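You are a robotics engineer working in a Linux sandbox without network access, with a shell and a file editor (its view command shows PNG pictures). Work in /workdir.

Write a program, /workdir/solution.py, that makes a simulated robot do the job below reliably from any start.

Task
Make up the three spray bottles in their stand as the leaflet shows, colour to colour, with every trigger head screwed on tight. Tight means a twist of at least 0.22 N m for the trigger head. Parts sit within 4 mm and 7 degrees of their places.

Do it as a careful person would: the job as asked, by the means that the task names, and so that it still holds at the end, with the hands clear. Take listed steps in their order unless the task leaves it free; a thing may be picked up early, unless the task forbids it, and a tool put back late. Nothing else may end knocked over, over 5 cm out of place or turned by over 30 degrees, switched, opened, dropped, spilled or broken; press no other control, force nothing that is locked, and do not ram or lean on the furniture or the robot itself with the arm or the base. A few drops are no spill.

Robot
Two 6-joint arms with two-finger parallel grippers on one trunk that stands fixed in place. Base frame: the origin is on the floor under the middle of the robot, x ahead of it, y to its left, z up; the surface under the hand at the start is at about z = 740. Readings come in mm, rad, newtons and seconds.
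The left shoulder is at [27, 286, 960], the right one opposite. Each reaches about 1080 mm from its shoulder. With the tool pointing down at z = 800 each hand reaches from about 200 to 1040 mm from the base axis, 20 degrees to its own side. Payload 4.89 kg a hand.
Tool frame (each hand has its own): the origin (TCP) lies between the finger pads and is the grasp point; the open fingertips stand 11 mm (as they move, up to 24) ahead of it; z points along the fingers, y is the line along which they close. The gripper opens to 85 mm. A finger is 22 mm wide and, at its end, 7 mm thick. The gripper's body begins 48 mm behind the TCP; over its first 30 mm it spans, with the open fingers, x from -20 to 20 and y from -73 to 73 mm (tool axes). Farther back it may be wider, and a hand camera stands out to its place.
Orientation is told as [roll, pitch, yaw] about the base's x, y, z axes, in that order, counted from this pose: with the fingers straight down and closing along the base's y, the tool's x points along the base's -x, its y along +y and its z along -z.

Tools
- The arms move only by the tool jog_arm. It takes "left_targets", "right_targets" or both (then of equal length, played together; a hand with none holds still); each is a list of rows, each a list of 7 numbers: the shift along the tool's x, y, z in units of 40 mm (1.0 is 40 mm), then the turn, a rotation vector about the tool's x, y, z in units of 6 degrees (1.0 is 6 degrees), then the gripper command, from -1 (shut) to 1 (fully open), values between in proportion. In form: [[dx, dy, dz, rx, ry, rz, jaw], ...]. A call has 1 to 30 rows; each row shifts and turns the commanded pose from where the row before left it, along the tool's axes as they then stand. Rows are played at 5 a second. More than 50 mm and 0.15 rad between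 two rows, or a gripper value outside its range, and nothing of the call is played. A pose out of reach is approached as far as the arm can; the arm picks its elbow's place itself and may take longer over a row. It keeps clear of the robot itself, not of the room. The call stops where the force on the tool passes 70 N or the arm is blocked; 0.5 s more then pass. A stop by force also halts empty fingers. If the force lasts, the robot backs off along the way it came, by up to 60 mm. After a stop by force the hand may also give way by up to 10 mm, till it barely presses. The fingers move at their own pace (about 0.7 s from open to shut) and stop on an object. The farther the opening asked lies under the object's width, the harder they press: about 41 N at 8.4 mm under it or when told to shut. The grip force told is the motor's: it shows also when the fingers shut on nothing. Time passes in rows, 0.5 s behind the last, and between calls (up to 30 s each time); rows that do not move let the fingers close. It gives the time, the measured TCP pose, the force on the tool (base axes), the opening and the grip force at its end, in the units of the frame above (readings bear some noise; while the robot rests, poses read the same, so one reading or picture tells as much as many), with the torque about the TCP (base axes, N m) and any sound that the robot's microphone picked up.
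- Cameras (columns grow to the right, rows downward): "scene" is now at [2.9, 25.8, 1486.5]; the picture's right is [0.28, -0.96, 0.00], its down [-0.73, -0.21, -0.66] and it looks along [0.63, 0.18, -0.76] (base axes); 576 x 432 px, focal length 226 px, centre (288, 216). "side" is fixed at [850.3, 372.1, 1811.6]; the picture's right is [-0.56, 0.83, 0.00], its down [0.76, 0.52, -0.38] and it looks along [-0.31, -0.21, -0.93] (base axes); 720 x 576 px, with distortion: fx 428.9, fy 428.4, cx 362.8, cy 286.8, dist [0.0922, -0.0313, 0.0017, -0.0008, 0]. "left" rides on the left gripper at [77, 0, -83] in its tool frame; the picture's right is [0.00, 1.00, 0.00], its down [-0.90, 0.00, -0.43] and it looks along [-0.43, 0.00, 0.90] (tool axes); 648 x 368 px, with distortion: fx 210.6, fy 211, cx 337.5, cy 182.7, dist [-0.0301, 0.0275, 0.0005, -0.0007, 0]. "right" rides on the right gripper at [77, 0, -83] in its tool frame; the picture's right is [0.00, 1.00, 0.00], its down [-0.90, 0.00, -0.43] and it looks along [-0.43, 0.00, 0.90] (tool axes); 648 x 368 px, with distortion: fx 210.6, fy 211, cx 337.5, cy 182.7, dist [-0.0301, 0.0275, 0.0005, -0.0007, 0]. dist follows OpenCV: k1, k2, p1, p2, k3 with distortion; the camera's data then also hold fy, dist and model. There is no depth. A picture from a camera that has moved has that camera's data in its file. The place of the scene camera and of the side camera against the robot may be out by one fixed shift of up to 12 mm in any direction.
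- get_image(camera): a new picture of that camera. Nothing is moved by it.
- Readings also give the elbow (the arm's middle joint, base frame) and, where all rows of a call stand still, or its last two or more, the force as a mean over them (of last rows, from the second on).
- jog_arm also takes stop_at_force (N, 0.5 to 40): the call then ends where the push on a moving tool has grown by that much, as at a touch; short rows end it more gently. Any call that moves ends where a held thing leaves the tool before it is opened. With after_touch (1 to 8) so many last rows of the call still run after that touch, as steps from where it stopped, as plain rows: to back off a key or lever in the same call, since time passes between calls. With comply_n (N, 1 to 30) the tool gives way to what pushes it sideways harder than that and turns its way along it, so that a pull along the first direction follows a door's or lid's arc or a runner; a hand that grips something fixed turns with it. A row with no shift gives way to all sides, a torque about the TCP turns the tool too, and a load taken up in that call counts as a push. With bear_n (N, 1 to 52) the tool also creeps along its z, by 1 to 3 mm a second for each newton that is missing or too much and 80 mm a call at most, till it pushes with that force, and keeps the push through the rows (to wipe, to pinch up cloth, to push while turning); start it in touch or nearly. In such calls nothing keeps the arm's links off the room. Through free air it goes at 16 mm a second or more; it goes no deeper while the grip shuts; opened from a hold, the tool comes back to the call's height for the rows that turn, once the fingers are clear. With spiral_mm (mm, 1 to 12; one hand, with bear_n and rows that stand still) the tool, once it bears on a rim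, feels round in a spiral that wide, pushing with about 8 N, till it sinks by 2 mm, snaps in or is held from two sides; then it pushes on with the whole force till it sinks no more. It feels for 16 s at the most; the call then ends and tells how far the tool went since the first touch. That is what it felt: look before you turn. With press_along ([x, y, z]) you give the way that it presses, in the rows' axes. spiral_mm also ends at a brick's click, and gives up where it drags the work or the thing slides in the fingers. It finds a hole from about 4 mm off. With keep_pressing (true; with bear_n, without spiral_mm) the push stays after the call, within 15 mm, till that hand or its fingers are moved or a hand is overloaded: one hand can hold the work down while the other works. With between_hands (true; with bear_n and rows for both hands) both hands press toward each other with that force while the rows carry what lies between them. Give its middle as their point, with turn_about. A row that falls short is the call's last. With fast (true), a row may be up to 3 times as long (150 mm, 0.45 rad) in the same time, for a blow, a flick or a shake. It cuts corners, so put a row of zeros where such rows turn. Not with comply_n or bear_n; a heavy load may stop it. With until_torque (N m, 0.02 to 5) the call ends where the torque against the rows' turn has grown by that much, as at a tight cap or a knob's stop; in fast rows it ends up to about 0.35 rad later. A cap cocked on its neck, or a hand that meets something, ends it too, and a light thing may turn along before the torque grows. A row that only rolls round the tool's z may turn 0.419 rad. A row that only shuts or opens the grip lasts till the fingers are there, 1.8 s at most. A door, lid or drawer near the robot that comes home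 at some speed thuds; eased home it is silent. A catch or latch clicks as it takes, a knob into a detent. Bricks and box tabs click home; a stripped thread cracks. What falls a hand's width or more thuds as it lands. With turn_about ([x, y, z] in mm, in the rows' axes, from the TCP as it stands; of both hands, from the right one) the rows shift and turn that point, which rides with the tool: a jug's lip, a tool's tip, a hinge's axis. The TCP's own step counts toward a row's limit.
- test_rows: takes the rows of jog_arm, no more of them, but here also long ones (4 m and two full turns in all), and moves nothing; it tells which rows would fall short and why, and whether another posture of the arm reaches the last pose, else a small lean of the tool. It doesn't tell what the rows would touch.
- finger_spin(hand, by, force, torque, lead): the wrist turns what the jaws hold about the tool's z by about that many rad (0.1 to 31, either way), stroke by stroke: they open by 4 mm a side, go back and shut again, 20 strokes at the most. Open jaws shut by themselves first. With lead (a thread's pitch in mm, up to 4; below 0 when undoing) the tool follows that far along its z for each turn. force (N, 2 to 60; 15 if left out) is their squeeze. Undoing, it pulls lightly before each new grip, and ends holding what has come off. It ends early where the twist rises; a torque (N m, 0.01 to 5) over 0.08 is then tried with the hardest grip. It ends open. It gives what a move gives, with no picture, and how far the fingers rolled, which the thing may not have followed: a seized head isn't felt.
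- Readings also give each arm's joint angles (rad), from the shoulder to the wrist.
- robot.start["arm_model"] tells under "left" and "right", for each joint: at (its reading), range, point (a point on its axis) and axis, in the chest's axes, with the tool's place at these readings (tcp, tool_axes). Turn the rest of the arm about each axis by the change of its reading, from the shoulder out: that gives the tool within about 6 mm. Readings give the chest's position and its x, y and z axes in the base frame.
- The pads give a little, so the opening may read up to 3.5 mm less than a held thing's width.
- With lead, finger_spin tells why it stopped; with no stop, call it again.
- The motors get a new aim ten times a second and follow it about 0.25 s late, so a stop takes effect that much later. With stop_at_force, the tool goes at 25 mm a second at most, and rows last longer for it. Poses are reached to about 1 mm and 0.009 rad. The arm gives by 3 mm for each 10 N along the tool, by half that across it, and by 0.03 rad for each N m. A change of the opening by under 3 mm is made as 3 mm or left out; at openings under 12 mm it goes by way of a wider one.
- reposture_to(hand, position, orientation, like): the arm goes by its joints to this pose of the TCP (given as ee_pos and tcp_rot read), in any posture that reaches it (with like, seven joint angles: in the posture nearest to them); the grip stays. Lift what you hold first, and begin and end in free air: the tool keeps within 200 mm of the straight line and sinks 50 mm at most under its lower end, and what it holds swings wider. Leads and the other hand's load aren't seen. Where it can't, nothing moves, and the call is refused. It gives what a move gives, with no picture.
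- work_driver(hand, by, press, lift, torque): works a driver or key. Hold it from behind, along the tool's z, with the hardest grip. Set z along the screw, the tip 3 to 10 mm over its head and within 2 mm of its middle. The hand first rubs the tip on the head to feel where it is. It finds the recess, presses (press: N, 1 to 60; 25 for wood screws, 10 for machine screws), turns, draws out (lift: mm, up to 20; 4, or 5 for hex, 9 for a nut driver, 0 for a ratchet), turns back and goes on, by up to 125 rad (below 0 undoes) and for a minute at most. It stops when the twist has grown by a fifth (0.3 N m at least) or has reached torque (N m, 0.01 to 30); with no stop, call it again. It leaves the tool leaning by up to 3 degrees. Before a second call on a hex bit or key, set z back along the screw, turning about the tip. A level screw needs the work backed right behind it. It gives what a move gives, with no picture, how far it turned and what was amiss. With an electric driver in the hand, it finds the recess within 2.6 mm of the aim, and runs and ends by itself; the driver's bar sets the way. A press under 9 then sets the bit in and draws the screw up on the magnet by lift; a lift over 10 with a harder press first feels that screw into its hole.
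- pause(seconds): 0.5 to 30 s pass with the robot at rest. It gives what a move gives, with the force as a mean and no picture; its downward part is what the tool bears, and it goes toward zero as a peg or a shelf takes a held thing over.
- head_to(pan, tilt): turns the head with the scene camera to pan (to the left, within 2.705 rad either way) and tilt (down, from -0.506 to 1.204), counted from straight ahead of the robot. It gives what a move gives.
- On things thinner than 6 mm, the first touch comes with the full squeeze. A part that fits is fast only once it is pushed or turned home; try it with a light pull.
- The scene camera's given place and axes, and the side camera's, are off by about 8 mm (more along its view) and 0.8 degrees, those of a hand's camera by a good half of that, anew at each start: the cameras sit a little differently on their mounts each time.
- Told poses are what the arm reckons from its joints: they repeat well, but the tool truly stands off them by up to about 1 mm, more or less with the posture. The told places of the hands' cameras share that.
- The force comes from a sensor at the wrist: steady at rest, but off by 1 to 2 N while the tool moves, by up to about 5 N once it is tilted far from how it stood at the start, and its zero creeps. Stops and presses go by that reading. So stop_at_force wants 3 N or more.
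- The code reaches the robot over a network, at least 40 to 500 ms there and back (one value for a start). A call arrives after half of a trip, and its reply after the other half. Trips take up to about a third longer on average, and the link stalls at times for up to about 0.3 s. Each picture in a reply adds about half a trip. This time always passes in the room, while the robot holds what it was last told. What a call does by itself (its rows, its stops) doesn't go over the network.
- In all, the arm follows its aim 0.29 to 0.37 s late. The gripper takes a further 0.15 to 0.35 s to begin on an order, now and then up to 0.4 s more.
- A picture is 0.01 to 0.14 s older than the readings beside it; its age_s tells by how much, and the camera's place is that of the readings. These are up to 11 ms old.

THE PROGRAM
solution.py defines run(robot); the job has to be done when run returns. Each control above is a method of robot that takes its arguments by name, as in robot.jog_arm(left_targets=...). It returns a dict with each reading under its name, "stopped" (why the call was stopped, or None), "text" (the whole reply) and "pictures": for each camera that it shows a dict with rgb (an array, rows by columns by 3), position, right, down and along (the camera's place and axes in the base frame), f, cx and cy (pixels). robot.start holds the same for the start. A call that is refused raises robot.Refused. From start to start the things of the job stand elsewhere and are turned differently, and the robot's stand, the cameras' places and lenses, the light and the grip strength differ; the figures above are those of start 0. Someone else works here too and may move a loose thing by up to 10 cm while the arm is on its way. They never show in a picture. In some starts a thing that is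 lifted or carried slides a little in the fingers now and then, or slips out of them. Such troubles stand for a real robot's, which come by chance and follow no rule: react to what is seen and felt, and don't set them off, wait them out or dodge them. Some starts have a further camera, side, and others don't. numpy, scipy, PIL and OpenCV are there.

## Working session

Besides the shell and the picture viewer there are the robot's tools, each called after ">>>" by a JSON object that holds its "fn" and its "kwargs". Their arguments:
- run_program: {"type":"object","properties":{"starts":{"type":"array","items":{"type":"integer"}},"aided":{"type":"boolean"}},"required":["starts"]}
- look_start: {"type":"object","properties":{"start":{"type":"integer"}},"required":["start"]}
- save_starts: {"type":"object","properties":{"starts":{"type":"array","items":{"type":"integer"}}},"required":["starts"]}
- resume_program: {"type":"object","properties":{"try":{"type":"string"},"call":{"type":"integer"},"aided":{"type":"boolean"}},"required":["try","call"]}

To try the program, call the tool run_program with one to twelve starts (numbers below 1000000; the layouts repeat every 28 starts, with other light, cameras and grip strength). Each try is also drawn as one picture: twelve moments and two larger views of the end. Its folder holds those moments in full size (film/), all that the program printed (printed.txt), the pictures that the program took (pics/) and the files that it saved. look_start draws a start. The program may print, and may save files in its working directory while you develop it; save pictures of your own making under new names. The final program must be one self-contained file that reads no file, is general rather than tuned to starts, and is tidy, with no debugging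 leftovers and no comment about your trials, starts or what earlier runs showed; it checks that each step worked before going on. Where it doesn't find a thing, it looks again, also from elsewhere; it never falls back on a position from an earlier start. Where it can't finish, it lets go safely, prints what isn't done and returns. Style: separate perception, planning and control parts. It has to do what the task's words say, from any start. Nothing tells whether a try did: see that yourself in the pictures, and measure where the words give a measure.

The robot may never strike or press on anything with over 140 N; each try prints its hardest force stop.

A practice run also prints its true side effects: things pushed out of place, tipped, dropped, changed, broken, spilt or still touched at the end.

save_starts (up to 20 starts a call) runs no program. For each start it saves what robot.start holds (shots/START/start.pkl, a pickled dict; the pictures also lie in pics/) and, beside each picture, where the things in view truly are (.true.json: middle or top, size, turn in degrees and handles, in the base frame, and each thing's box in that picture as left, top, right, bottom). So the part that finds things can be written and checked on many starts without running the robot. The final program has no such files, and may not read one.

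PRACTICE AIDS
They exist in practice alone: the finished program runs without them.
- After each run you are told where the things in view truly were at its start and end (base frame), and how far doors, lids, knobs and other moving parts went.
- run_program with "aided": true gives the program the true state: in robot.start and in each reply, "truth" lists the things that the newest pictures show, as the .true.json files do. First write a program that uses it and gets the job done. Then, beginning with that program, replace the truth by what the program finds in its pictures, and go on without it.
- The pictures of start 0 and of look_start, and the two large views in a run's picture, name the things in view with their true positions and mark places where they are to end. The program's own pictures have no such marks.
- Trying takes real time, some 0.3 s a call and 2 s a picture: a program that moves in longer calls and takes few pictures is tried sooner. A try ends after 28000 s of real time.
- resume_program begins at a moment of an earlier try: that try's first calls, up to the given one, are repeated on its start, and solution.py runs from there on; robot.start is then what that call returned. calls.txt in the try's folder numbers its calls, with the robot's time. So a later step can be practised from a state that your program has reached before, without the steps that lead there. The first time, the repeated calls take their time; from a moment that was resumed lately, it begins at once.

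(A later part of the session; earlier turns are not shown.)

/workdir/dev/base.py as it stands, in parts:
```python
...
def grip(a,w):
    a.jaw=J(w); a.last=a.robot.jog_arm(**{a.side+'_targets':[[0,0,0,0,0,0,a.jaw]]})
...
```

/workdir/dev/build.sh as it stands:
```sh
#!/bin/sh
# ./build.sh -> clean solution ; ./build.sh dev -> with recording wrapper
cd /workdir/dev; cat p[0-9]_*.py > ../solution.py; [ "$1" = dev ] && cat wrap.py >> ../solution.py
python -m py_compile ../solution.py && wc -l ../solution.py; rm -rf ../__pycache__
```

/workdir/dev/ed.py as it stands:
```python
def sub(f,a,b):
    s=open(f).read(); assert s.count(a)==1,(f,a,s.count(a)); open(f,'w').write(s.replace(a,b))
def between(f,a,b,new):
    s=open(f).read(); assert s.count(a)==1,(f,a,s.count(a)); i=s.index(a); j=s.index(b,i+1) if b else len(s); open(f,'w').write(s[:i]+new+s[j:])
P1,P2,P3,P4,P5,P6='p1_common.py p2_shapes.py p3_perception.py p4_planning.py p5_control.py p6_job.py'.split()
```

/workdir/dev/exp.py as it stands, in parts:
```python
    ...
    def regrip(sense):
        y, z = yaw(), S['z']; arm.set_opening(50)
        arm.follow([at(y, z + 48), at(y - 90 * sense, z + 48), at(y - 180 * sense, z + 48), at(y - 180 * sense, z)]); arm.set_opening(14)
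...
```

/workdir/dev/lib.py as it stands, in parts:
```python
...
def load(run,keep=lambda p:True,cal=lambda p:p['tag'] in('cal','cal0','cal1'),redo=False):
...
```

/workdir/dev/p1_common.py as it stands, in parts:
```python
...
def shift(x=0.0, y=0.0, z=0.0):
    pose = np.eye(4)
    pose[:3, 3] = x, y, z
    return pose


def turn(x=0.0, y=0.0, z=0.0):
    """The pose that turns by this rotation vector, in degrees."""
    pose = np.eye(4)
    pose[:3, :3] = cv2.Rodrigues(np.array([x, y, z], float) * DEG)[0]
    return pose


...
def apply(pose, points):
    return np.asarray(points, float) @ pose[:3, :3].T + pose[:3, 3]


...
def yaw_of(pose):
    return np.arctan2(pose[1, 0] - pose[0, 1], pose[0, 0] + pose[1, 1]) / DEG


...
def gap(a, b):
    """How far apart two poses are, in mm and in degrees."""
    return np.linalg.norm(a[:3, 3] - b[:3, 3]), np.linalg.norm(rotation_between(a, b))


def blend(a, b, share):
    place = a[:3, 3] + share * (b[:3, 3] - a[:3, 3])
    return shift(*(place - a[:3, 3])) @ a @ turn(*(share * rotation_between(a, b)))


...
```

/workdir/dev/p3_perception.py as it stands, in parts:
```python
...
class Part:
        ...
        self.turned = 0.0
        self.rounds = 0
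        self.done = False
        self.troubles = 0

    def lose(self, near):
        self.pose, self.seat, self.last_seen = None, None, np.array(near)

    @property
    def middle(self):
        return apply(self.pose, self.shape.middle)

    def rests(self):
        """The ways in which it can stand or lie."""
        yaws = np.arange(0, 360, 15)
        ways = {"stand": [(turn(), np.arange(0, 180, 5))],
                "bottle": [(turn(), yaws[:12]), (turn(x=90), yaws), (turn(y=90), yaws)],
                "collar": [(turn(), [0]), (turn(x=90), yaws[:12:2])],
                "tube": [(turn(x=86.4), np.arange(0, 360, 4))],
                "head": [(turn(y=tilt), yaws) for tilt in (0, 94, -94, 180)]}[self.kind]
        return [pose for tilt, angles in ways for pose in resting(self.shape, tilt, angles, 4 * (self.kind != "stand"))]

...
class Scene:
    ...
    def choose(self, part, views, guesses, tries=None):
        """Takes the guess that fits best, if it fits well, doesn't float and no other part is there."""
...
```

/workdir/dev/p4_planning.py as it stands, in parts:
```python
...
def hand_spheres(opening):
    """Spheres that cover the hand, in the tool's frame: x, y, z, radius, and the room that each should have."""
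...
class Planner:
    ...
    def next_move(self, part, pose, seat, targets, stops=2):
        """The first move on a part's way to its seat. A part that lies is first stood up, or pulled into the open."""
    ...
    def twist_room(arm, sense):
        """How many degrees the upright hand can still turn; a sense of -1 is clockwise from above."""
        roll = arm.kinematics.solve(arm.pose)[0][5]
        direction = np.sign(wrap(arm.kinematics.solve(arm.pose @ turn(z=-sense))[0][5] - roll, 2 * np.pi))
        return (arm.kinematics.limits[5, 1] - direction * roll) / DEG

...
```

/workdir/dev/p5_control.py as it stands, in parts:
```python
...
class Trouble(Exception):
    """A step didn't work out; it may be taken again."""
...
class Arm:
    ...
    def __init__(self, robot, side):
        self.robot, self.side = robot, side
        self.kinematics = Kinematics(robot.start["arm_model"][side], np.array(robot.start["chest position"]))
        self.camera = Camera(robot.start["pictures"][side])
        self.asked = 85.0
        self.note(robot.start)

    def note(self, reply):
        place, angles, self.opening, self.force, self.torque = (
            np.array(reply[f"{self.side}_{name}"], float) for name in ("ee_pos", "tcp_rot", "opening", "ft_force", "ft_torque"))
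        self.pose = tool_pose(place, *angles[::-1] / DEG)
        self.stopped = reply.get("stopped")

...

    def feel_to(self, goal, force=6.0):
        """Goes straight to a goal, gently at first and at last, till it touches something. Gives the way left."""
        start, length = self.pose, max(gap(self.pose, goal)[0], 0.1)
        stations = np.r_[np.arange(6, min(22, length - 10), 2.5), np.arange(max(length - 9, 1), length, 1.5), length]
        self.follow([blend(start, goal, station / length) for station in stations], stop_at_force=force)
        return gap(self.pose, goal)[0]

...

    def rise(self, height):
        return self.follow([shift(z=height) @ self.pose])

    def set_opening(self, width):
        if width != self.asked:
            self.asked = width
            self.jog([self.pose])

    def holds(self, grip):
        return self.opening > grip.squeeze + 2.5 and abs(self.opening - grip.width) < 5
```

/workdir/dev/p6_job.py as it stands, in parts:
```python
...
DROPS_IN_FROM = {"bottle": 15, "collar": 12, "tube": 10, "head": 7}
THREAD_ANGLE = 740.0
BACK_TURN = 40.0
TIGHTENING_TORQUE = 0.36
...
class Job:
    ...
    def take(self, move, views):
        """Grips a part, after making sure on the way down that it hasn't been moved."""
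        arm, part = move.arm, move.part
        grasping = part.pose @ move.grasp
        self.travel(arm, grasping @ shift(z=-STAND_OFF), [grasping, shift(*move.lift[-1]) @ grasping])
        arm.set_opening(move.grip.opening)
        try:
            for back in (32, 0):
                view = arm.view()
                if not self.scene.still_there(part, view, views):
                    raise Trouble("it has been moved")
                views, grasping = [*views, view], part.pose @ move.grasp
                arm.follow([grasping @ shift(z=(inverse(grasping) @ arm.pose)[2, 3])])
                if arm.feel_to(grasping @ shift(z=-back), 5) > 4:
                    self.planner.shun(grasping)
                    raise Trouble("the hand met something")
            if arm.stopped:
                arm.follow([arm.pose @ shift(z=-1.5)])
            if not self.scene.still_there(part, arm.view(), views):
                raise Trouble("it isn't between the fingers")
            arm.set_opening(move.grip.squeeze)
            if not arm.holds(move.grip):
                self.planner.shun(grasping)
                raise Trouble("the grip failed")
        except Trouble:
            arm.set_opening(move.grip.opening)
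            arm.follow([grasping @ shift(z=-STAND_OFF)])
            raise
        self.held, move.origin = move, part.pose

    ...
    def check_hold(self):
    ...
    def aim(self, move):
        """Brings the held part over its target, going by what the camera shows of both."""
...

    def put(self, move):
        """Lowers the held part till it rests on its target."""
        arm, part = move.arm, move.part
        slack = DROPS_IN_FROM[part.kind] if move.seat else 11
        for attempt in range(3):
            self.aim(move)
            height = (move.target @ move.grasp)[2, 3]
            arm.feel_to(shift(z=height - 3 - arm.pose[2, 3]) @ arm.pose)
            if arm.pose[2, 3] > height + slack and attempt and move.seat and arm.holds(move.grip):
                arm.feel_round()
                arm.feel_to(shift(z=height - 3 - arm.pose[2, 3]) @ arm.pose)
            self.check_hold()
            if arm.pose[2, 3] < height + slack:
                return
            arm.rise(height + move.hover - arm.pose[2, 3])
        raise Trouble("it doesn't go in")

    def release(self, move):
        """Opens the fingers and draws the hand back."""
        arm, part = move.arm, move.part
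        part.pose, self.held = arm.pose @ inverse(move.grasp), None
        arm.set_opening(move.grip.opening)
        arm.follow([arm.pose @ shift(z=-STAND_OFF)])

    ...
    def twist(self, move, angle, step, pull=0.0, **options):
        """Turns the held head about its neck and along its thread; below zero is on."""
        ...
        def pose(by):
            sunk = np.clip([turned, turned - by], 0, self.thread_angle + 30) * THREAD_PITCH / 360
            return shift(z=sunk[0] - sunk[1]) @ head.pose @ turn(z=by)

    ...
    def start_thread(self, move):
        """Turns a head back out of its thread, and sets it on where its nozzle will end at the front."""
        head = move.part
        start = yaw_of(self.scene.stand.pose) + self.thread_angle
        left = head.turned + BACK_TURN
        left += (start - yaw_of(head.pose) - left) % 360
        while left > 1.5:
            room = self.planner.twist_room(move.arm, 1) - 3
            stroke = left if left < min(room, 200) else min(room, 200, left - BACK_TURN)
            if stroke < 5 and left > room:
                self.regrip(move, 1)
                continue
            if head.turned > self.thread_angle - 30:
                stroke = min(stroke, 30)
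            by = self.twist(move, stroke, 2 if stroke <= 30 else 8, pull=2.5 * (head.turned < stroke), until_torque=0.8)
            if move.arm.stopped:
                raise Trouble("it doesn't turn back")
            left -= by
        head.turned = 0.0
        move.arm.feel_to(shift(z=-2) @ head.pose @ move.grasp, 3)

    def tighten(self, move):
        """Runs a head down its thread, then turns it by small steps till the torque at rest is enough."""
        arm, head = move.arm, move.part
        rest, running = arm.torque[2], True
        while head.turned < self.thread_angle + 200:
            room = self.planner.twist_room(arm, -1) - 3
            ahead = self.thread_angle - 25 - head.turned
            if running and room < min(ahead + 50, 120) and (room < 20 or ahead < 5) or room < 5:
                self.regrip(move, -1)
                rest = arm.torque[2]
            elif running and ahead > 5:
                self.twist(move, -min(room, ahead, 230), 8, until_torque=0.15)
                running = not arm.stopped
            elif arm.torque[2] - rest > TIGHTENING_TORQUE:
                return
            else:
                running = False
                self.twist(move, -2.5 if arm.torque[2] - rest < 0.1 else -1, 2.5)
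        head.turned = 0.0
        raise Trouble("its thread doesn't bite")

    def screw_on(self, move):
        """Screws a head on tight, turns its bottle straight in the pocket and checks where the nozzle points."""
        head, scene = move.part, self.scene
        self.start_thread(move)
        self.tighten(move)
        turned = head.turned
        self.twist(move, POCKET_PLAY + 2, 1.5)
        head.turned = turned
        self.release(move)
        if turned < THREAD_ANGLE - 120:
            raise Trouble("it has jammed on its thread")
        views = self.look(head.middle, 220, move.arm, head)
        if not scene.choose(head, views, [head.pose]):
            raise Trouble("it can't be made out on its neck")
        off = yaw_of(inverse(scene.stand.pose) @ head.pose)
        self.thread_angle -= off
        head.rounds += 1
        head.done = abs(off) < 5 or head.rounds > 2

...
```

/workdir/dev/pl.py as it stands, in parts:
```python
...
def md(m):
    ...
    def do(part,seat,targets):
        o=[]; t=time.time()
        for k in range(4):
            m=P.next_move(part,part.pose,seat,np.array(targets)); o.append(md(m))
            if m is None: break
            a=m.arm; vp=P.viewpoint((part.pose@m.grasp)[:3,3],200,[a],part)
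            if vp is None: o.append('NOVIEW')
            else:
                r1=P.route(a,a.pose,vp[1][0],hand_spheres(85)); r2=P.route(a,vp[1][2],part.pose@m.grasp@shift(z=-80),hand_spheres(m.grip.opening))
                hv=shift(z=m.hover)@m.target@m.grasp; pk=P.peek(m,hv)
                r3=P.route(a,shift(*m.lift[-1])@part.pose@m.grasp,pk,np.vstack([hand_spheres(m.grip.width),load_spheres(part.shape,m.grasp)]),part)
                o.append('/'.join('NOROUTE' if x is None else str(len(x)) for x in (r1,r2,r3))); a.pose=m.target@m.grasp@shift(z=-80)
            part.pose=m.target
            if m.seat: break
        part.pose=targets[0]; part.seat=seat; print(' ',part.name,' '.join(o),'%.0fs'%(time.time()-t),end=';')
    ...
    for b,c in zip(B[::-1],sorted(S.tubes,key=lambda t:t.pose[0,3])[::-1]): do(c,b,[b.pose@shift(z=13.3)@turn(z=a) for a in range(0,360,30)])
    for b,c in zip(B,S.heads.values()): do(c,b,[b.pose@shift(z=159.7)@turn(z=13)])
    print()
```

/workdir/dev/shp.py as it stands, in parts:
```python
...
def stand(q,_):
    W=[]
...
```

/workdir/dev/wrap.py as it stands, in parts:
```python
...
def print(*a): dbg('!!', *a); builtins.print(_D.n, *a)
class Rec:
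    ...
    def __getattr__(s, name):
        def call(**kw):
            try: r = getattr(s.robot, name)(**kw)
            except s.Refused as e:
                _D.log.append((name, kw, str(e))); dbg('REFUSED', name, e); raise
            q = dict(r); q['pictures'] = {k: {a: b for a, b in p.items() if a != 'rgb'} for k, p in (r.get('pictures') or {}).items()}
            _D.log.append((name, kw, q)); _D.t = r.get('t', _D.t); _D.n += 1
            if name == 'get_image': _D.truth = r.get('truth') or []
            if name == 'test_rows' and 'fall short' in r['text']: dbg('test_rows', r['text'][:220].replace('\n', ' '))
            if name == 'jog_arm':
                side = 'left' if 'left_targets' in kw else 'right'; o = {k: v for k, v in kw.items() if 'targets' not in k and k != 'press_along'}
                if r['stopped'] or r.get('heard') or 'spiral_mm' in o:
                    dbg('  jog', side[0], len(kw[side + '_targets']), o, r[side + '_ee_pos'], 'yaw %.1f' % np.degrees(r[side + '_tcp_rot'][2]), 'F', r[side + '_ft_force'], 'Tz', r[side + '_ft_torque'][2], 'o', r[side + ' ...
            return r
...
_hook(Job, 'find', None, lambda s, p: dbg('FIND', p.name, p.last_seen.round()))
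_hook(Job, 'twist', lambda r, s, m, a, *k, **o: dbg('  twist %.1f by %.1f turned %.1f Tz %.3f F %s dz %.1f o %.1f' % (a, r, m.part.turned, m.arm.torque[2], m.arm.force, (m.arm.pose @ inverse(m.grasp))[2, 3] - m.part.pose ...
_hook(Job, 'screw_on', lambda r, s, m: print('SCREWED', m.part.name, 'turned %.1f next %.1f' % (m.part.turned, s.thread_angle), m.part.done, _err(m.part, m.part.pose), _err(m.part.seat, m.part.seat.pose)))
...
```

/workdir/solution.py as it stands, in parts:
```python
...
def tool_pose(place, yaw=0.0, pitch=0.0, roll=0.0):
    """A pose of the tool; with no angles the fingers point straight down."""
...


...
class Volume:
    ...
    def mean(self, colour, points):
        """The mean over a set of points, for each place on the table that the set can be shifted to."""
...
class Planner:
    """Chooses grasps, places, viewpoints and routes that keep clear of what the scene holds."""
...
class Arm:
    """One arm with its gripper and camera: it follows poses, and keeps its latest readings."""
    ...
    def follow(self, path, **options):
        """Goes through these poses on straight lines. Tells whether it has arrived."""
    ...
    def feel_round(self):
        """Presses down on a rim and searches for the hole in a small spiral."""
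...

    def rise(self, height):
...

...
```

```bash
cd /workdir/dev && python - <<'E'
from ed import *
between(P6,'''        head.turned = 0.0
        move.arm.feel_to(''','    def screw_on(','''        head.turned = 0.0
        move.arm.feel_to(shift(z=-2) @ head.pose @ move.grasp, 4)
        move.grasp = shift(z=move.arm.pose[2, 3] - (head.pose @ move.grasp)[2, 3]) @ move.grasp

    def tighten(self, move):
        """Runs a head down its thread, then turns it by small steps till the torque at rest is enough."""
        arm, head, running = move.arm, move.part, True
        while head.turned < self.thread_angle + 200:
            room, ahead = self.planner.twist_room(arm, -1) - 3, self.thread_angle - 25 - head.turned
            if room < 8:
                self.regrip(move, -1)
            elif running and ahead > 5:
                self.twist(move, -min(room, ahead, 230), 8, until_torque=0.15)
                running = not arm.stopped
            elif arm.twisting < TIGHTENING_TORQUE:
                self.twist(move, -2.5 if arm.twisting < 0.1 else -1, 2.5)
            else:
                return
        head.turned = 0.0
        raise Trouble("its thread doesn't bite")

''')
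sub(P5,'''        if width != self.asked:
            self.asked = width
''','''        if width != self.asked:
            self.asked, self.idle_torque = width, self.torque
''')
sub(P5,'''    def holds(self, grip):''','''    @property
    def twisting(self):
        """The clockwise torque on what the fingers have shut on."""
        return self.torque[2] - self.idle_torque[2]

    def holds(self, grip):''')
sub(P5,'''        self.note(robot.start)
''','''        self.note(robot.start)
        self.idle_torque = self.torque
''')
sub('wrap.py','m.part.turned, m.arm.torque[2],','m.part.turned, m.arm.twisting,')
sub('pl.py','200,[a],part)','200,[a],hand_spheres(85),part)')
sub('pl.py','np.vstack([hand_spheres(m.grip.width),load_spheres(part.shape,m.grasp)])','m.spheres')
sub('pl.py','[b.pose@shift(z=159.7)@turn(z=13)])','[b.pose@shift(z=159.7)@turn(z=-30-a) for a in range(0,360,15)]); c.pose=shift(*c.pose[:3,3])@turn(z=yaw_of(b.pose)); print("on",md(P.next_move(c,c.pose,b,c.pose[None])),end="")')
E
sed -n 13,15p pl.py; cat exp.py; (OMP_NUM_THREADS=1 python pl.py 0 > o0.txt 2>&1 & OMP_NUM_THREADS=1 python pl.py 1 > o1.txt 2>&1; wait); cat o0.txt o1.txt | sed 's/.*tube[^;]*;//'
```

```text
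    return '%s g%d L%d c%.1f%s%s'%(m.arm.side[0],k,180-tilt_of(m.grasp),m.cost,' ->%s'%m.target[:2,3].round().astype(int) if not m.seat else '',' SLIDE' if len(m.lift)>1 else '')
if __name__=='__main__':
  for r in RUNS[int(sys.argv[1])::2]:

import pickle, glob
def run(robot):
    np.set_printoptions(suppress=True, precision=2)
    now = robot.start
    side = 'left' if now['left_grasp_force'] > 10 else 'right'
    robot.start = pickle.load(open('/workdir/runs/014_start7/log.pkl', 'rb'))[0][2]
    arm = Arm(robot, side); arm.note(now); arm.asked = 14
    xy = arm.pose[:2, 3].copy(); S = {}; H = ['']; note = arm.note
    def note2(r): H[0] = r.get('heard') or ''; note(r)
    arm.note = note2
    def tr():
        T = robot.get_image(camera=side)['truth']
        g = lambda k: min((t for t in T if k in t['name']), key=lambda t: np.linalg.norm(t['centre'][:2] - xy))
        h, b = g('trigger head'), g('refill'); return 'T%s C%s ' % (g('dip')['centre'][2], g('collar')['centre'][2]) + 'H z%.0f y%.0f t%d B z%.0f y%.0f rel %.0f' % (h['centre'][2], h['yaw'], h['tilt'], b['centre'][2], b['yaw'], wrap(h['yaw'] - b['yaw'], 180))
    yaw = lambda: yaw_of(arm.pose @ turn(y=180))
    at = lambda a, z=None: tool_pose((*xy, arm.pose[2, 3] if z is None else z), a)
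    def room(sense):
        A = np.arange(5, 181, 5); return 5 * np.argmin(np.r_[arm.kinematics.solve(np.array([at(yaw() + sense * a) for a in A]))[1] > 0, False])
    def tw(a, step=6, **o):
        y, z = yaw(), S['z']
        arm.jog([at(y + b, z + 3 * b / 360) for b in np.linspace(0, a, int(np.ceil(abs(a) / step)) + 1)[1:]], **o); d = a / 2 + wrap(yaw() - y - a / 2); S['z'] += d / 120; return d
    def regrip(sense):
        y, z = yaw(), S['z']; arm.set_opening(50)
        arm.follow([at(y, z + 48), at(y - 90 * sense, z + 48), at(y - 180 * sense, z + 48), at(y - 180 * sense, z)]); arm.set_opening(14)
    def go(total, **o):
        done = 0; s = np.sign(total)
        while s * (total - done) > 2:
            r = room(s)
            if r < 20: regrip(s); continue
            done += tw(s * min(r, abs(total - done)), **o)
            if arm.stopped: print('stopped', done, arm.stopped); break
        return done
    print('start', arm.pose[:3, 3], tr())
    for trial in range(2):
        S['z'] = arm.pose[2, 3]
        done = -go(-715)
        if room(-1) < 150: regrip(-1)
        o = []
        while done < 860:
            done -= tw(-2.5, 2.5); o.append('%.0f:%.2f/%.0f%s' % (done, arm.torque[2], arm.force[2], H[0]))
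            if arm.torque[2] > .7: break
        print(trial, ' '.join(o), 'z', arm.pose[2, 3], tr()); o = []
        for k in range(8):
            done -= tw(4, 4); o.append('%.0f:%.2f' % (done, arm.torque[2]))
        print('undo', ' '.join(o), tr())
        done -= go(done + 10)
        for k in range(6):
            here = arm.pose; arm.follow([shift(z=8) @ here]); t = tr(); print('lift at %.0f' % done, t, 'F', arm.force[2])
            if 'B z839' in t or 'B z838' in t: break
            arm.follow([here]); done -= go(15)
        arm.rise(12)
        arm.follow([at(yaw() + (60 if room(1) > 70 else -60))]); arm.feel_to(at(yaw(), 967.3)); print('on', arm.pose[2, 3], tr())
== 012_start11
  red head r g2 L103 c5.8 13/3/17 0s;on l g0 L0 c0.0  blue head l g2 L73 c3.9 13/26/24 1s;on l g0 L0 c0.0  green head l g2 L62 c2.8 25/35/39 1s;on l g0 L0 c0.0
== 012_start19
  red head r g4 L62 c4.9 8/20/27 1s;on l g0 L0 c0.0  blue head r g2 L61 c3.2 9/17/26 1s;on l g0 L0 c0.0  green head r g0 L0 c0.7 19/13/24 1s;on l g0 L0 c0.0
== 012_start25
  red head r g2 L62 c3.0 30/26/20 1s;on l g0 L0 c0.0  blue head l g2 L62 c23.1 11/15/34 6s;on l g0 L0 c0.0  green head l g0 L0 c0.5 17/9/20 1s;on l g0 L0 c0.0
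== 012_start4
  red head r g2 L61 c2.9 13/25/15 1s;on l g0 L0 c0.0  blue head l g2 L72 c3.2 8/28/26 2s;on l g0 L0 c0.0  green head r g0 L0 c0.5 19/9/18 1s;on l g0 L0 c0.0
== 012_start8
  red head l g2 L62 c2.8 10/23/27 1s;on l g0 L0 c0.0  blue head r g2 L61 c3.3 9/37/24 1s;on l g0 L0 c0.0  green head l g2 L61 c4.1 16/5/25 1s;on l g0 L0 c0.0
== 012_start12
  red head l g0 L0 c0.2 6/18/11 1s;on l g0 L0 c0.0  blue head l g2 L61 c2.9 13/18/26 1s;on l g0 L0 c0.0  green head l g2 L62 c2.8 23/30/27 1s;on l g0 L0 c0.0
== 012_start22
  red head r g2 L72 c3.8 9/20/25 1s;on l g0 L0 c0.0  blue head l g4 L61 c7.2 16/22/30 1s;on l g0 L0 c0.0  green head r g0 L0 c0.7 11/14/24 1s;on l g0 L0 c0.0
== 012_start27
  red head r g4 L61 c5.7 12/14/27 1s;on l g0 L0 c0.0  blue head l g2 L61 c3.0 10/6/27 1s;on l g0 L0 c0.0  green head l g0 L0 c0.9 22/15/39 1s;on l g0 L0 c0.0
== 012_start5
  red head l g2 L61 c2.8 13/4/18 2s;on l g0 L0 c0.0  blue head r g2 L61 c3.1 23/6/26 1s;on l g0 L0 c0.0  green head l g0 L0 c1.0 NOROUTE/39/24 1s;on l g0 L0 c0.0
== 012_start9
  red head l g0 L0 c0.4 15/6/18 1s;on l g0 L0 c0.0  blue head r g2 L62 c3.3 11/14/36 1s;on l g0 L0 c0.0  green head l g0 L0 c0.5 7/18/25 1s;on l g0 L0 c0.0
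```

```bash
cd /workdir/dev && cat > exp.py <<'E'

import pickle, glob
def run(robot):
    np.set_printoptions(suppress=True, precision=2)
    now = robot.start
    side = 'left' if now['left_grasp_force'] > 10 else 'right'
    robot.start = pickle.load(open('/workdir/runs/014_start7/log.pkl', 'rb'))[0][2]
    arm = Arm(robot, side); arm.note(now); arm.asked = 14
    xy = arm.pose[:2, 3].copy(); z0 = arm.pose[2, 3]
    def tr():
        T = robot.get_image(camera=side)['truth']
        g = lambda k: min((t for t in T if k in t['name']), key=lambda t: np.linalg.norm(t['centre'][:2] - xy))
        h, b = g('trigger head'), g('refill'); return 'H z%.0f t%d B %s t%d' % (h['centre'][2], h['tilt'], b['centre'], b['tilt'])
    yaw = lambda: yaw_of(arm.pose @ turn(y=180))
    at = lambda a, z, d=(0, 0): tool_pose((*(xy + d), z), a)
    y0 = yaw(); s = 1
    print('start', arm.pose[:3, 3], y0, Planner.twist_room(arm, 1), Planner.twist_room(arm, -1), tr())
    def free():
        p = arm.pose; arm.follow([shift(z=2.5) @ p @ turn(z=-a) for a in (1, 15, 30, 40)]); arm.rise(z0 + 36 - arm.pose[2, 3])
    free(); print('up', tr())
    for d in [(1.5, 0), (-1.5, 0), (0, 1.5), (0, -1.5), (2.5, 0), (-2.5, 0), (0, 2.5), (0, -2.5), (4, 0), (0, -4)]:
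        arm.follow([at(y0, z0 + 36, d), at(y0, z0 + 35, d)]); F, T = arm.force, arm.torque
        arm.feel_to(at(y0, z0 - 2, d))
        o = '%s dz %.1f xy %s F %s T %s' % (d, arm.pose[2, 3] - z0, arm.pose[:2, 3] - xy, arm.force - F, (arm.torque - T) * 1000)
        if arm.pose[2, 3] - z0 > 7:
            arm.follow([shift(z=-1) @ arm.pose]); o += ' | F %s T %s' % (arm.force - F, (arm.torque - T) * 1000)
            arm.feel_round(); o += ' spiral dz %.1f xy %s' % (arm.pose[2, 3] - z0, arm.pose[:2, 3] - xy)
            arm.feel_to(shift(z=z0 - 2 - arm.pose[2, 3]) @ arm.pose); o += ' then %.1f' % (arm.pose[2, 3] - z0)
        print(o, tr())
        free()
E
cat p[1-5]_*.py exp.py > ../solution.py
```

```text
(no output)
```

>>> {"fn": "resume_program", "kwargs": {"try": "014_start7", "call": 622, "aided": true}}

```text
start 7: the program ran to its end; ended at 1474 s after 78 calls; force stops 0; side effects: spray head0 is still touched; picture: runs/017_start7/film.png
truly, at the start (base frame, mm): bottle stand middle [484.0, 70.0, 763.0], turned -91.0 degrees; washroom refill bottle middle [470.0, 396.0, 834.0], turned -90.0 degrees; warning collar middle [376.0, 81.0, 745.0], turned -28.0 degrees; dip tube middle [377.0, -303.0, 835.0], turned -87.0 degrees; glass refill bottle middle [710.0, 421.0, 762.0], turned -83.0 degrees; warning collar middle [373.0, 162.0, 745.0], turned -42.0 degrees; dip tube middle [473.0, -297.0, 835.0], turned -87.0 degrees; counter refill bottle middle [418.0, 294.0, 834.0], turned 138.0 degrees; warning collar middle [394.0, 484.0, 745.0], turned -159.0 degrees; dip tube middle [567.0, -291.0, 835.0], turned -87.0 degrees; trigger head middle [369.0, -387.0, 757.0], turned -103.0 degrees; trigger head middle [286.0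, -173.0, 760.0], turned -148.0 degrees; trigger head middle [466.0, -191.0, 782.0], turned -177.0 degrees; cistern block box middle [610.0, -435.0, 781.0], turned -86.0 degrees; yellow display tray left front ear middle [561.0, -589.0, 741.0], turned to 0.0 degrees (shut 90.0, open 0.0); cistern block box middle [700.0, -430.0, 781.0], turned -96.0 degrees
truly, at the end (base frame, mm): bottle stand middle [487.0, 67.0, 763.0], turned -83.0 degrees; washroom refill bottle middle [472.0, 182.0, 839.0], turned -79.0 degrees; warning collar middle [500.0, -46.0, 899.0], turned -49.0 degrees; glass refill bottle middle [487.0, 67.0, 839.0], turned -85.0 degrees; warning collar middle [487.0, 67.0, 899.0], turned -32.0 degrees; dip tube middle [472.0, 180.0, 854.0], turned 75.0 degrees; counter refill bottle middle [500.0, -47.0, 839.0], turned 101.0 degrees; warning collar middle [472.0, 183.0, 899.0], turned -169.0 degrees; dip tube middle [486.0, 67.0, 854.0], turned -52.0 degrees; trigger head middle [470.0, 161.0, 983.0], turned -36.0 degrees; trigger head middle [286.0, -173.0, 760.0], turned -148.0 degrees; trigger head middle [484.0, -48.0, 940.0], turned -86.0 degrees; bottle board middle [469.0, 351.0, 748.0], turned -90.0 degrees; spray leaflet middle [775.0, 23.0, 873.0], turned -79.0 degrees; bathroom cleaner ticket middle [536.0, 768.0, 771.0], turned -90.0 degrees; bleach ticket middle [536.0, 672.0, 771.0], turned -90.0 degrees
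truly, parts that move: yellow display tray left front ear turns from 90 (shut) to 0 (open) degrees: 0 at the start, 0 to 0 on the way, 0 at the end
start [484.7 183.7 970.3] 14.55312799632291 201.39155727136296 141.73338566745264 H z946 t0 B [484.0, 184.0, 839.0] t0
up H z982 t0 B [482.0, 184.0, 839.0] t0
(1.5, 0) dz 15.6 xy [1.7 0.1] F [ 0.5  0.  -0.3] T [  0.  70. -10.] | F [0.4 0.2 1.9] T [-20.  80. -10.] spiral dz 12.9 xy [ 2.7 -2.2] then 13.4 H z961 t1 B [482.0, 184.0, 838.0] t0
(-1.5, 0) dz -0.1 xy [-1.   0.2] F [ 0.4 -0.2  3.3] T [-30.  30.  10.] H z946 t1 B [482.0, 184.0, 839.0] t1
(0, 1.5) dz 13.1 xy [0.1 1.5] F [ 0.7  0.4 -1.2] T [-50. 110. -10.] | F [1.  0.  1.4] T [-20. 200. -20.] spiral dz 11.6 xy [-0.1  1.3] then 12.3 H z960 t1 B [477.0, 183.0, 838.0] t0
(0, -1.5) dz 12.2 xy [-0.7 -1. ] F [-0.3 -0.7  2.4] T [120.  30.   0.] | F [-0.7  0.3  4.3] T [100.  40.   0.] spiral dz 11.8 xy [-0.9 -1.5] then 11.7 H z959 t1 B [477.0, 183.0, 839.0] t0
(2.5, 0) dz 13.4 xy [ 2.6 -0.4] F [ 0.3 -0.2 -0.6] T [10. 40. 10.] | F [0.2 0.  1.2] T [30. 60. 20.] spiral dz -1.1 xy [0.6 2.2] then -1.2 H z947 t2 B [478.0, 184.0, 840.0] t2
(-2.5, 0) dz -1.0 xy [-2.7  0.1] F [1.3 0.2 3. ] T [-30. -40. -10.] H z946 t0 B [476.0, 183.0, 839.0] t0
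(0, 2.5) dz 14.3 xy [0.4 2.4] F [ 0.6  1.3 -0.4] T [-170.   80.  -10.] | F [0.  0.9 2. ] T [-130.   50.  -10.] spiral dz 11.4 xy [-6.7 -1.4] then 11.4 H z959 t2 B [471.0, 180.0, 840.0] t1
(0, -2.5) dz 13.7 xy [-0.4 -1.9] F [ 0.7 -0.1  0. ] T [ 10. 100. -20.] | F [0.1 0.5 2. ] T [ 20.  60. -20.] spiral dz 10.8 xy [-0.9 -3.1] then 11.5 H z960 t2 B [473.0, 181.0, 838.0] t0
(4, 0) dz 12.9 xy [3.9 0.2] F [-0.3 -0.2  0.6] T [ 0. 10. 20.] | F [ 0.4 -0.4  1.7] T [ 30. 110.  10.] spiral dz 11.3 xy [ 5.8 -3.2] then 10.9 H z960 t4 B [472.0, 182.0, 838.0] t0
(0, -4) dz 12.4 xy [ 0.  -3.9] F [0.1 0.2 0.9] T [-20.  40.   0.] | F [-0.4 -0.4  1.6] T [ 60. -10.   0.] spiral dz 10.2 xy [-0.2 -4.2] then 10.7 H z960 t3 B [472.0, 181.0, 838.0] t0
```

```bash
cd /workdir/dev && python - <<'E'
s=open('exp.py').read(); i=s.index("    for d in [(1.5, 0)")
s=s[:i]+'''    def probe(d):
        arm.follow([at(y0, z0 + 18, d)]); F, T = arm.force, arm.torque
        arm.feel_to(at(y0, z0 + 6, d), 4); dz = arm.pose[2, 3] - z0; f, t = arm.force - F, (arm.torque - T) * 1000; o = tr()
        arm.follow([at(y0, z0 + 18, d)])
        print('(%.0f,%.0f) dz %.1f F %s T %s %s' % (*d, dz, f, t, o)); return dz < 8.5
    good = [x for x in (-2, -1, -3, 0, -4, 1, -5, 2, -6) if probe((x, 0))]
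    x = np.mean(good) if good else -2
    for y in (0, 1, -1, 2, -2, 3, -3, 4, -4): probe((x, y))
'''
open('exp.py','w').write(s)
E
cat p[1-5]_*.py exp.py > ../solution.py
```

```text
(no output)
```

>>> {"fn": "resume_program", "kwargs": {"try": "014_start7", "call": 622, "aided": true}}

```text
start 7: the program ran to its end; ended at 1316 s after 76 calls; force stops 0; side effects: spray head0 is still touched; picture: runs/018_start7/film.png
truly, at the start (base frame, mm): bottle stand middle [484.0, 70.0, 763.0], turned -91.0 degrees; washroom refill bottle middle [470.0, 396.0, 834.0], turned -90.0 degrees; warning collar middle [376.0, 81.0, 745.0], turned -28.0 degrees; dip tube middle [377.0, -303.0, 835.0], turned -87.0 degrees; glass refill bottle middle [710.0, 421.0, 762.0], turned -83.0 degrees; warning collar middle [373.0, 162.0, 745.0], turned -42.0 degrees; dip tube middle [473.0, -297.0, 835.0], turned -87.0 degrees; counter refill bottle middle [418.0, 294.0, 834.0], turned 138.0 degrees; warning collar middle [394.0, 484.0, 745.0], turned -159.0 degrees; dip tube middle [567.0, -291.0, 835.0], turned -87.0 degrees; trigger head middle [369.0, -387.0, 757.0], turned -103.0 degrees; trigger head middle [286.0, -173.0, 760.0], turned -148.0 degrees; trigger head middle [466.0, -191.0, 782.0], turned -177.0 degrees; cistern block box middle [610.0, -435.0, 781.0], turned -86.0 degrees; yellow display tray left front ear middle [561.0, -589.0, 741.0], turned to 0.0 degrees (shut 90.0, open 0.0); cistern block box middle [700.0, -430.0, 781.0], turned -96.0 degrees
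truly, at the end (base frame, mm): bottle stand middle [482.0, 69.0, 763.0], turned -90.0 degrees; washroom refill bottle middle [482.0, 184.0, 839.0], turned -86.0 degrees; warning collar middle [482.0, -45.0, 899.0], turned -55.0 degrees; glass refill bottle middle [483.0, 69.0, 839.0], turned -92.0 degrees; warning collar middle [482.0, 69.0, 899.0], turned -38.0 degrees; dip tube middle [482.0, 183.0, 854.0], turned -17.0 degrees; counter refill bottle middle [482.0, -45.0, 839.0], turned 95.0 degrees; warning collar middle [481.0, 185.0, 899.0], turned 176.0 degrees; dip tube middle [482.0, 69.0, 854.0], turned -58.0 degrees; trigger head middle [466.0, 176.0, 964.0], turned -76.0 degrees; trigger head middle [286.0, -173.0, 760.0], turned -148.0 degrees; trigger head middle [466.0, -44.0, 940.0], turned -93.0 degrees; bottle board middle [469.0, 351.0, 748.0], turned -90.0 degrees; spray leaflet middle [775.0, 23.0, 873.0], turned -79.0 degrees; bathroom cleaner ticket middle [536.0, 768.0, 771.0], turned -90.0 degrees; bleach ticket middle [536.0, 672.0, 771.0], turned -90.0 degrees
truly, parts that move: yellow display tray left front ear turns from 90 (shut) to 0 (open) degrees: 0 at the start, 0 to 0 on the way, 0 at the end
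start [484.7 183.7 970.3] 14.55312799632291 201.39155727136296 141.73338566745264 H z946 t0 B [484.0, 184.0, 839.0] t0
up H z982 t0 B [482.0, 184.0, 839.0] t0
(-2,0) dz 6.4 F [-0.7 -0.2  0.2] T [ 20. -80. -10.] H z952 t0 B [482.0, 184.0, 839.0] t0
(-1,0) dz 6.1 F [-0.1  0.   0.3] T [-20. -10.  30.] H z952 t1 B [483.0, 184.0, 839.0] t1
(-3,0) dz 6.3 F [0.6 0.2 0.7] T [ 0. 80. 30.] H z952 t0 B [482.0, 184.0, 839.0] t0
(0,0) dz 13.3 F [0.5 0.1 1. ] T [-20. 100.  10.] H z959 t0 B [482.0, 184.0, 839.0] t0
(-4,0) dz 6.0 F [-0.4  0.1  0.4] T [-30. -70.  20.] H z952 t0 B [482.0, 184.0, 839.0] t0
(1,0) dz 15.1 F [-0.9 -0.5  1. ] T [  60. -100.    0.] H z962 t0 B [482.0, 184.0, 839.0] t0
(-5,0) dz 12.6 F [-0.4 -0.2  0.6] T [ 10. -70.  10.] H z959 t0 B [482.0, 184.0, 839.0] t0
(2,0) dz 14.9 F [ 0.2 -0.3 -0.3] T [70. 20. 10.] H z961 t0 B [482.0, 184.0, 839.0] t0
(-6,0) dz 13.1 F [-0.7  0.5  1.5] T [ -60. -100.    0.] H z959 t0 B [482.0, 184.0, 839.0] t0
(-2,0) dz 6.1 F [0.4 0.4 0.3] T [-60.  60.  10.] H z952 t0 B [482.0, 184.0, 839.0] t0
(-2,1) dz 5.1 F [ 0.  -0.6  0.5] T [60.  0.  0.] H z951 t0 B [482.0, 184.0, 839.0] t0
(-2,-1) dz 6.2 F [ 0.1 -0.1  0.3] T [20.  0. 20.] H z952 t0 B [482.0, 184.0, 839.0] t0
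(-2,2) dz 12.9 F [-0.3  0.6  1.5] T [-110.  -40.  -10.] H z959 t0 B [482.0, 184.0, 839.0] t0
(-2,-2) dz 6.0 F [-0.4 -0.8  0.4] T [110. -30.   0.] H z952 t0 B [482.0, 183.0, 839.0] t0
(-2,3) dz 15.0 F [-0.2  0.   1.2] T [-50.   0.  10.] H z962 t0 B [482.0, 184.0, 839.0] t0
(-2,-3) dz 13.0 F [ 0.  -0.2  1.9] T [ 10.  20. -20.] H z959 t0 B [482.0, 184.0, 839.0] t0
(-2,4) dz 14.6 F [-0.2 -0.3  2.1] T [ 20. -30.   0.] H z961 t0 B [482.0, 184.0, 839.0] t0
(-2,-4) dz 12.8 F [-0.6  0.3  0.6] T [ 10. -50.  10.] H z959 t0 B [482.0, 184.0, 839.0] t0
```

```bash
cd /workdir/dev && python - <<'E'
from ed import *
between(P5,'    def feel_to(','    def rise(','''    def feel_to(self, goal, force=5.0):
        """Goes straight to a goal, slowly at first and at last, till it touches something. Gives the way left."""
        start, length = self.pose, max(gap(self.pose, goal)[0], 0.1)
        stations = np.linspace(0, length, int(length / 2.3) + 2)[1:]
        stations = stations[(stations < 30) | (stations > length - 22)]
        self.follow([blend(start, goal, station / length) for station in stations], stop_at_force=force)
        return gap(self.pose, goal)[0]

''')
between(P6,'    def put(self','    def release(','''    def put(self, move):
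        """Lowers the held part till it rests on its target; where it meets a rim, it is tried all round that place."""
        arm, kind = move.arm, move.part.kind
        slack = DROPS_IN_FROM[kind] if move.seat else 11
        for ring in (0, 1, 1.75) if move.seat else (0, 0):
            self.aim(move)
            resting_tool = move.target @ move.grasp
            offsets = [apply(turn(z=angle + 40 * ring), (ring * PROBING_STEP[kind], 0, 0)) for angle in range(0, 360, 60)]
            for x, y, _ in [np.zeros(3)] + offsets * (ring > 0):
                if x or y:
                    arm.follow([shift(x, y, move.hover) @ resting_tool])
                arm.feel_to(shift(x, y, -3) @ resting_tool)
                self.check_hold()
                if arm.pose[2, 3] < resting_tool[2, 3] + slack:
                    return
                arm.rise(resting_tool[2, 3] + move.hover - arm.pose[2, 3])
        raise Trouble("it doesn't go in")

''')
sub(P6,'THREAD_ANGLE = 740.0','PROBING_STEP = {"bottle": 6, "collar": 4, "tube": 7, "head": 3}\nTHREAD_ANGLE = 740.0')
sub(P6,'''        if not scene.choose(head, views, [head.pose]):''','''        pose = head.pose
        scene.choose(scene.stand, views, [scene.stand.pose])
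        if not scene.choose(head, views, [pose]):''')
sub(P6,'arm.feel_to(grasping @ shift(z=-back), 5)','arm.feel_to(grasping @ shift(z=-back))')
sub('wrap.py',"(r['stopped'] or '')[:110]","(r['stopped'] or '')[:60]")
E
./build.sh dev
```

```text
1900 ../solution.py
```

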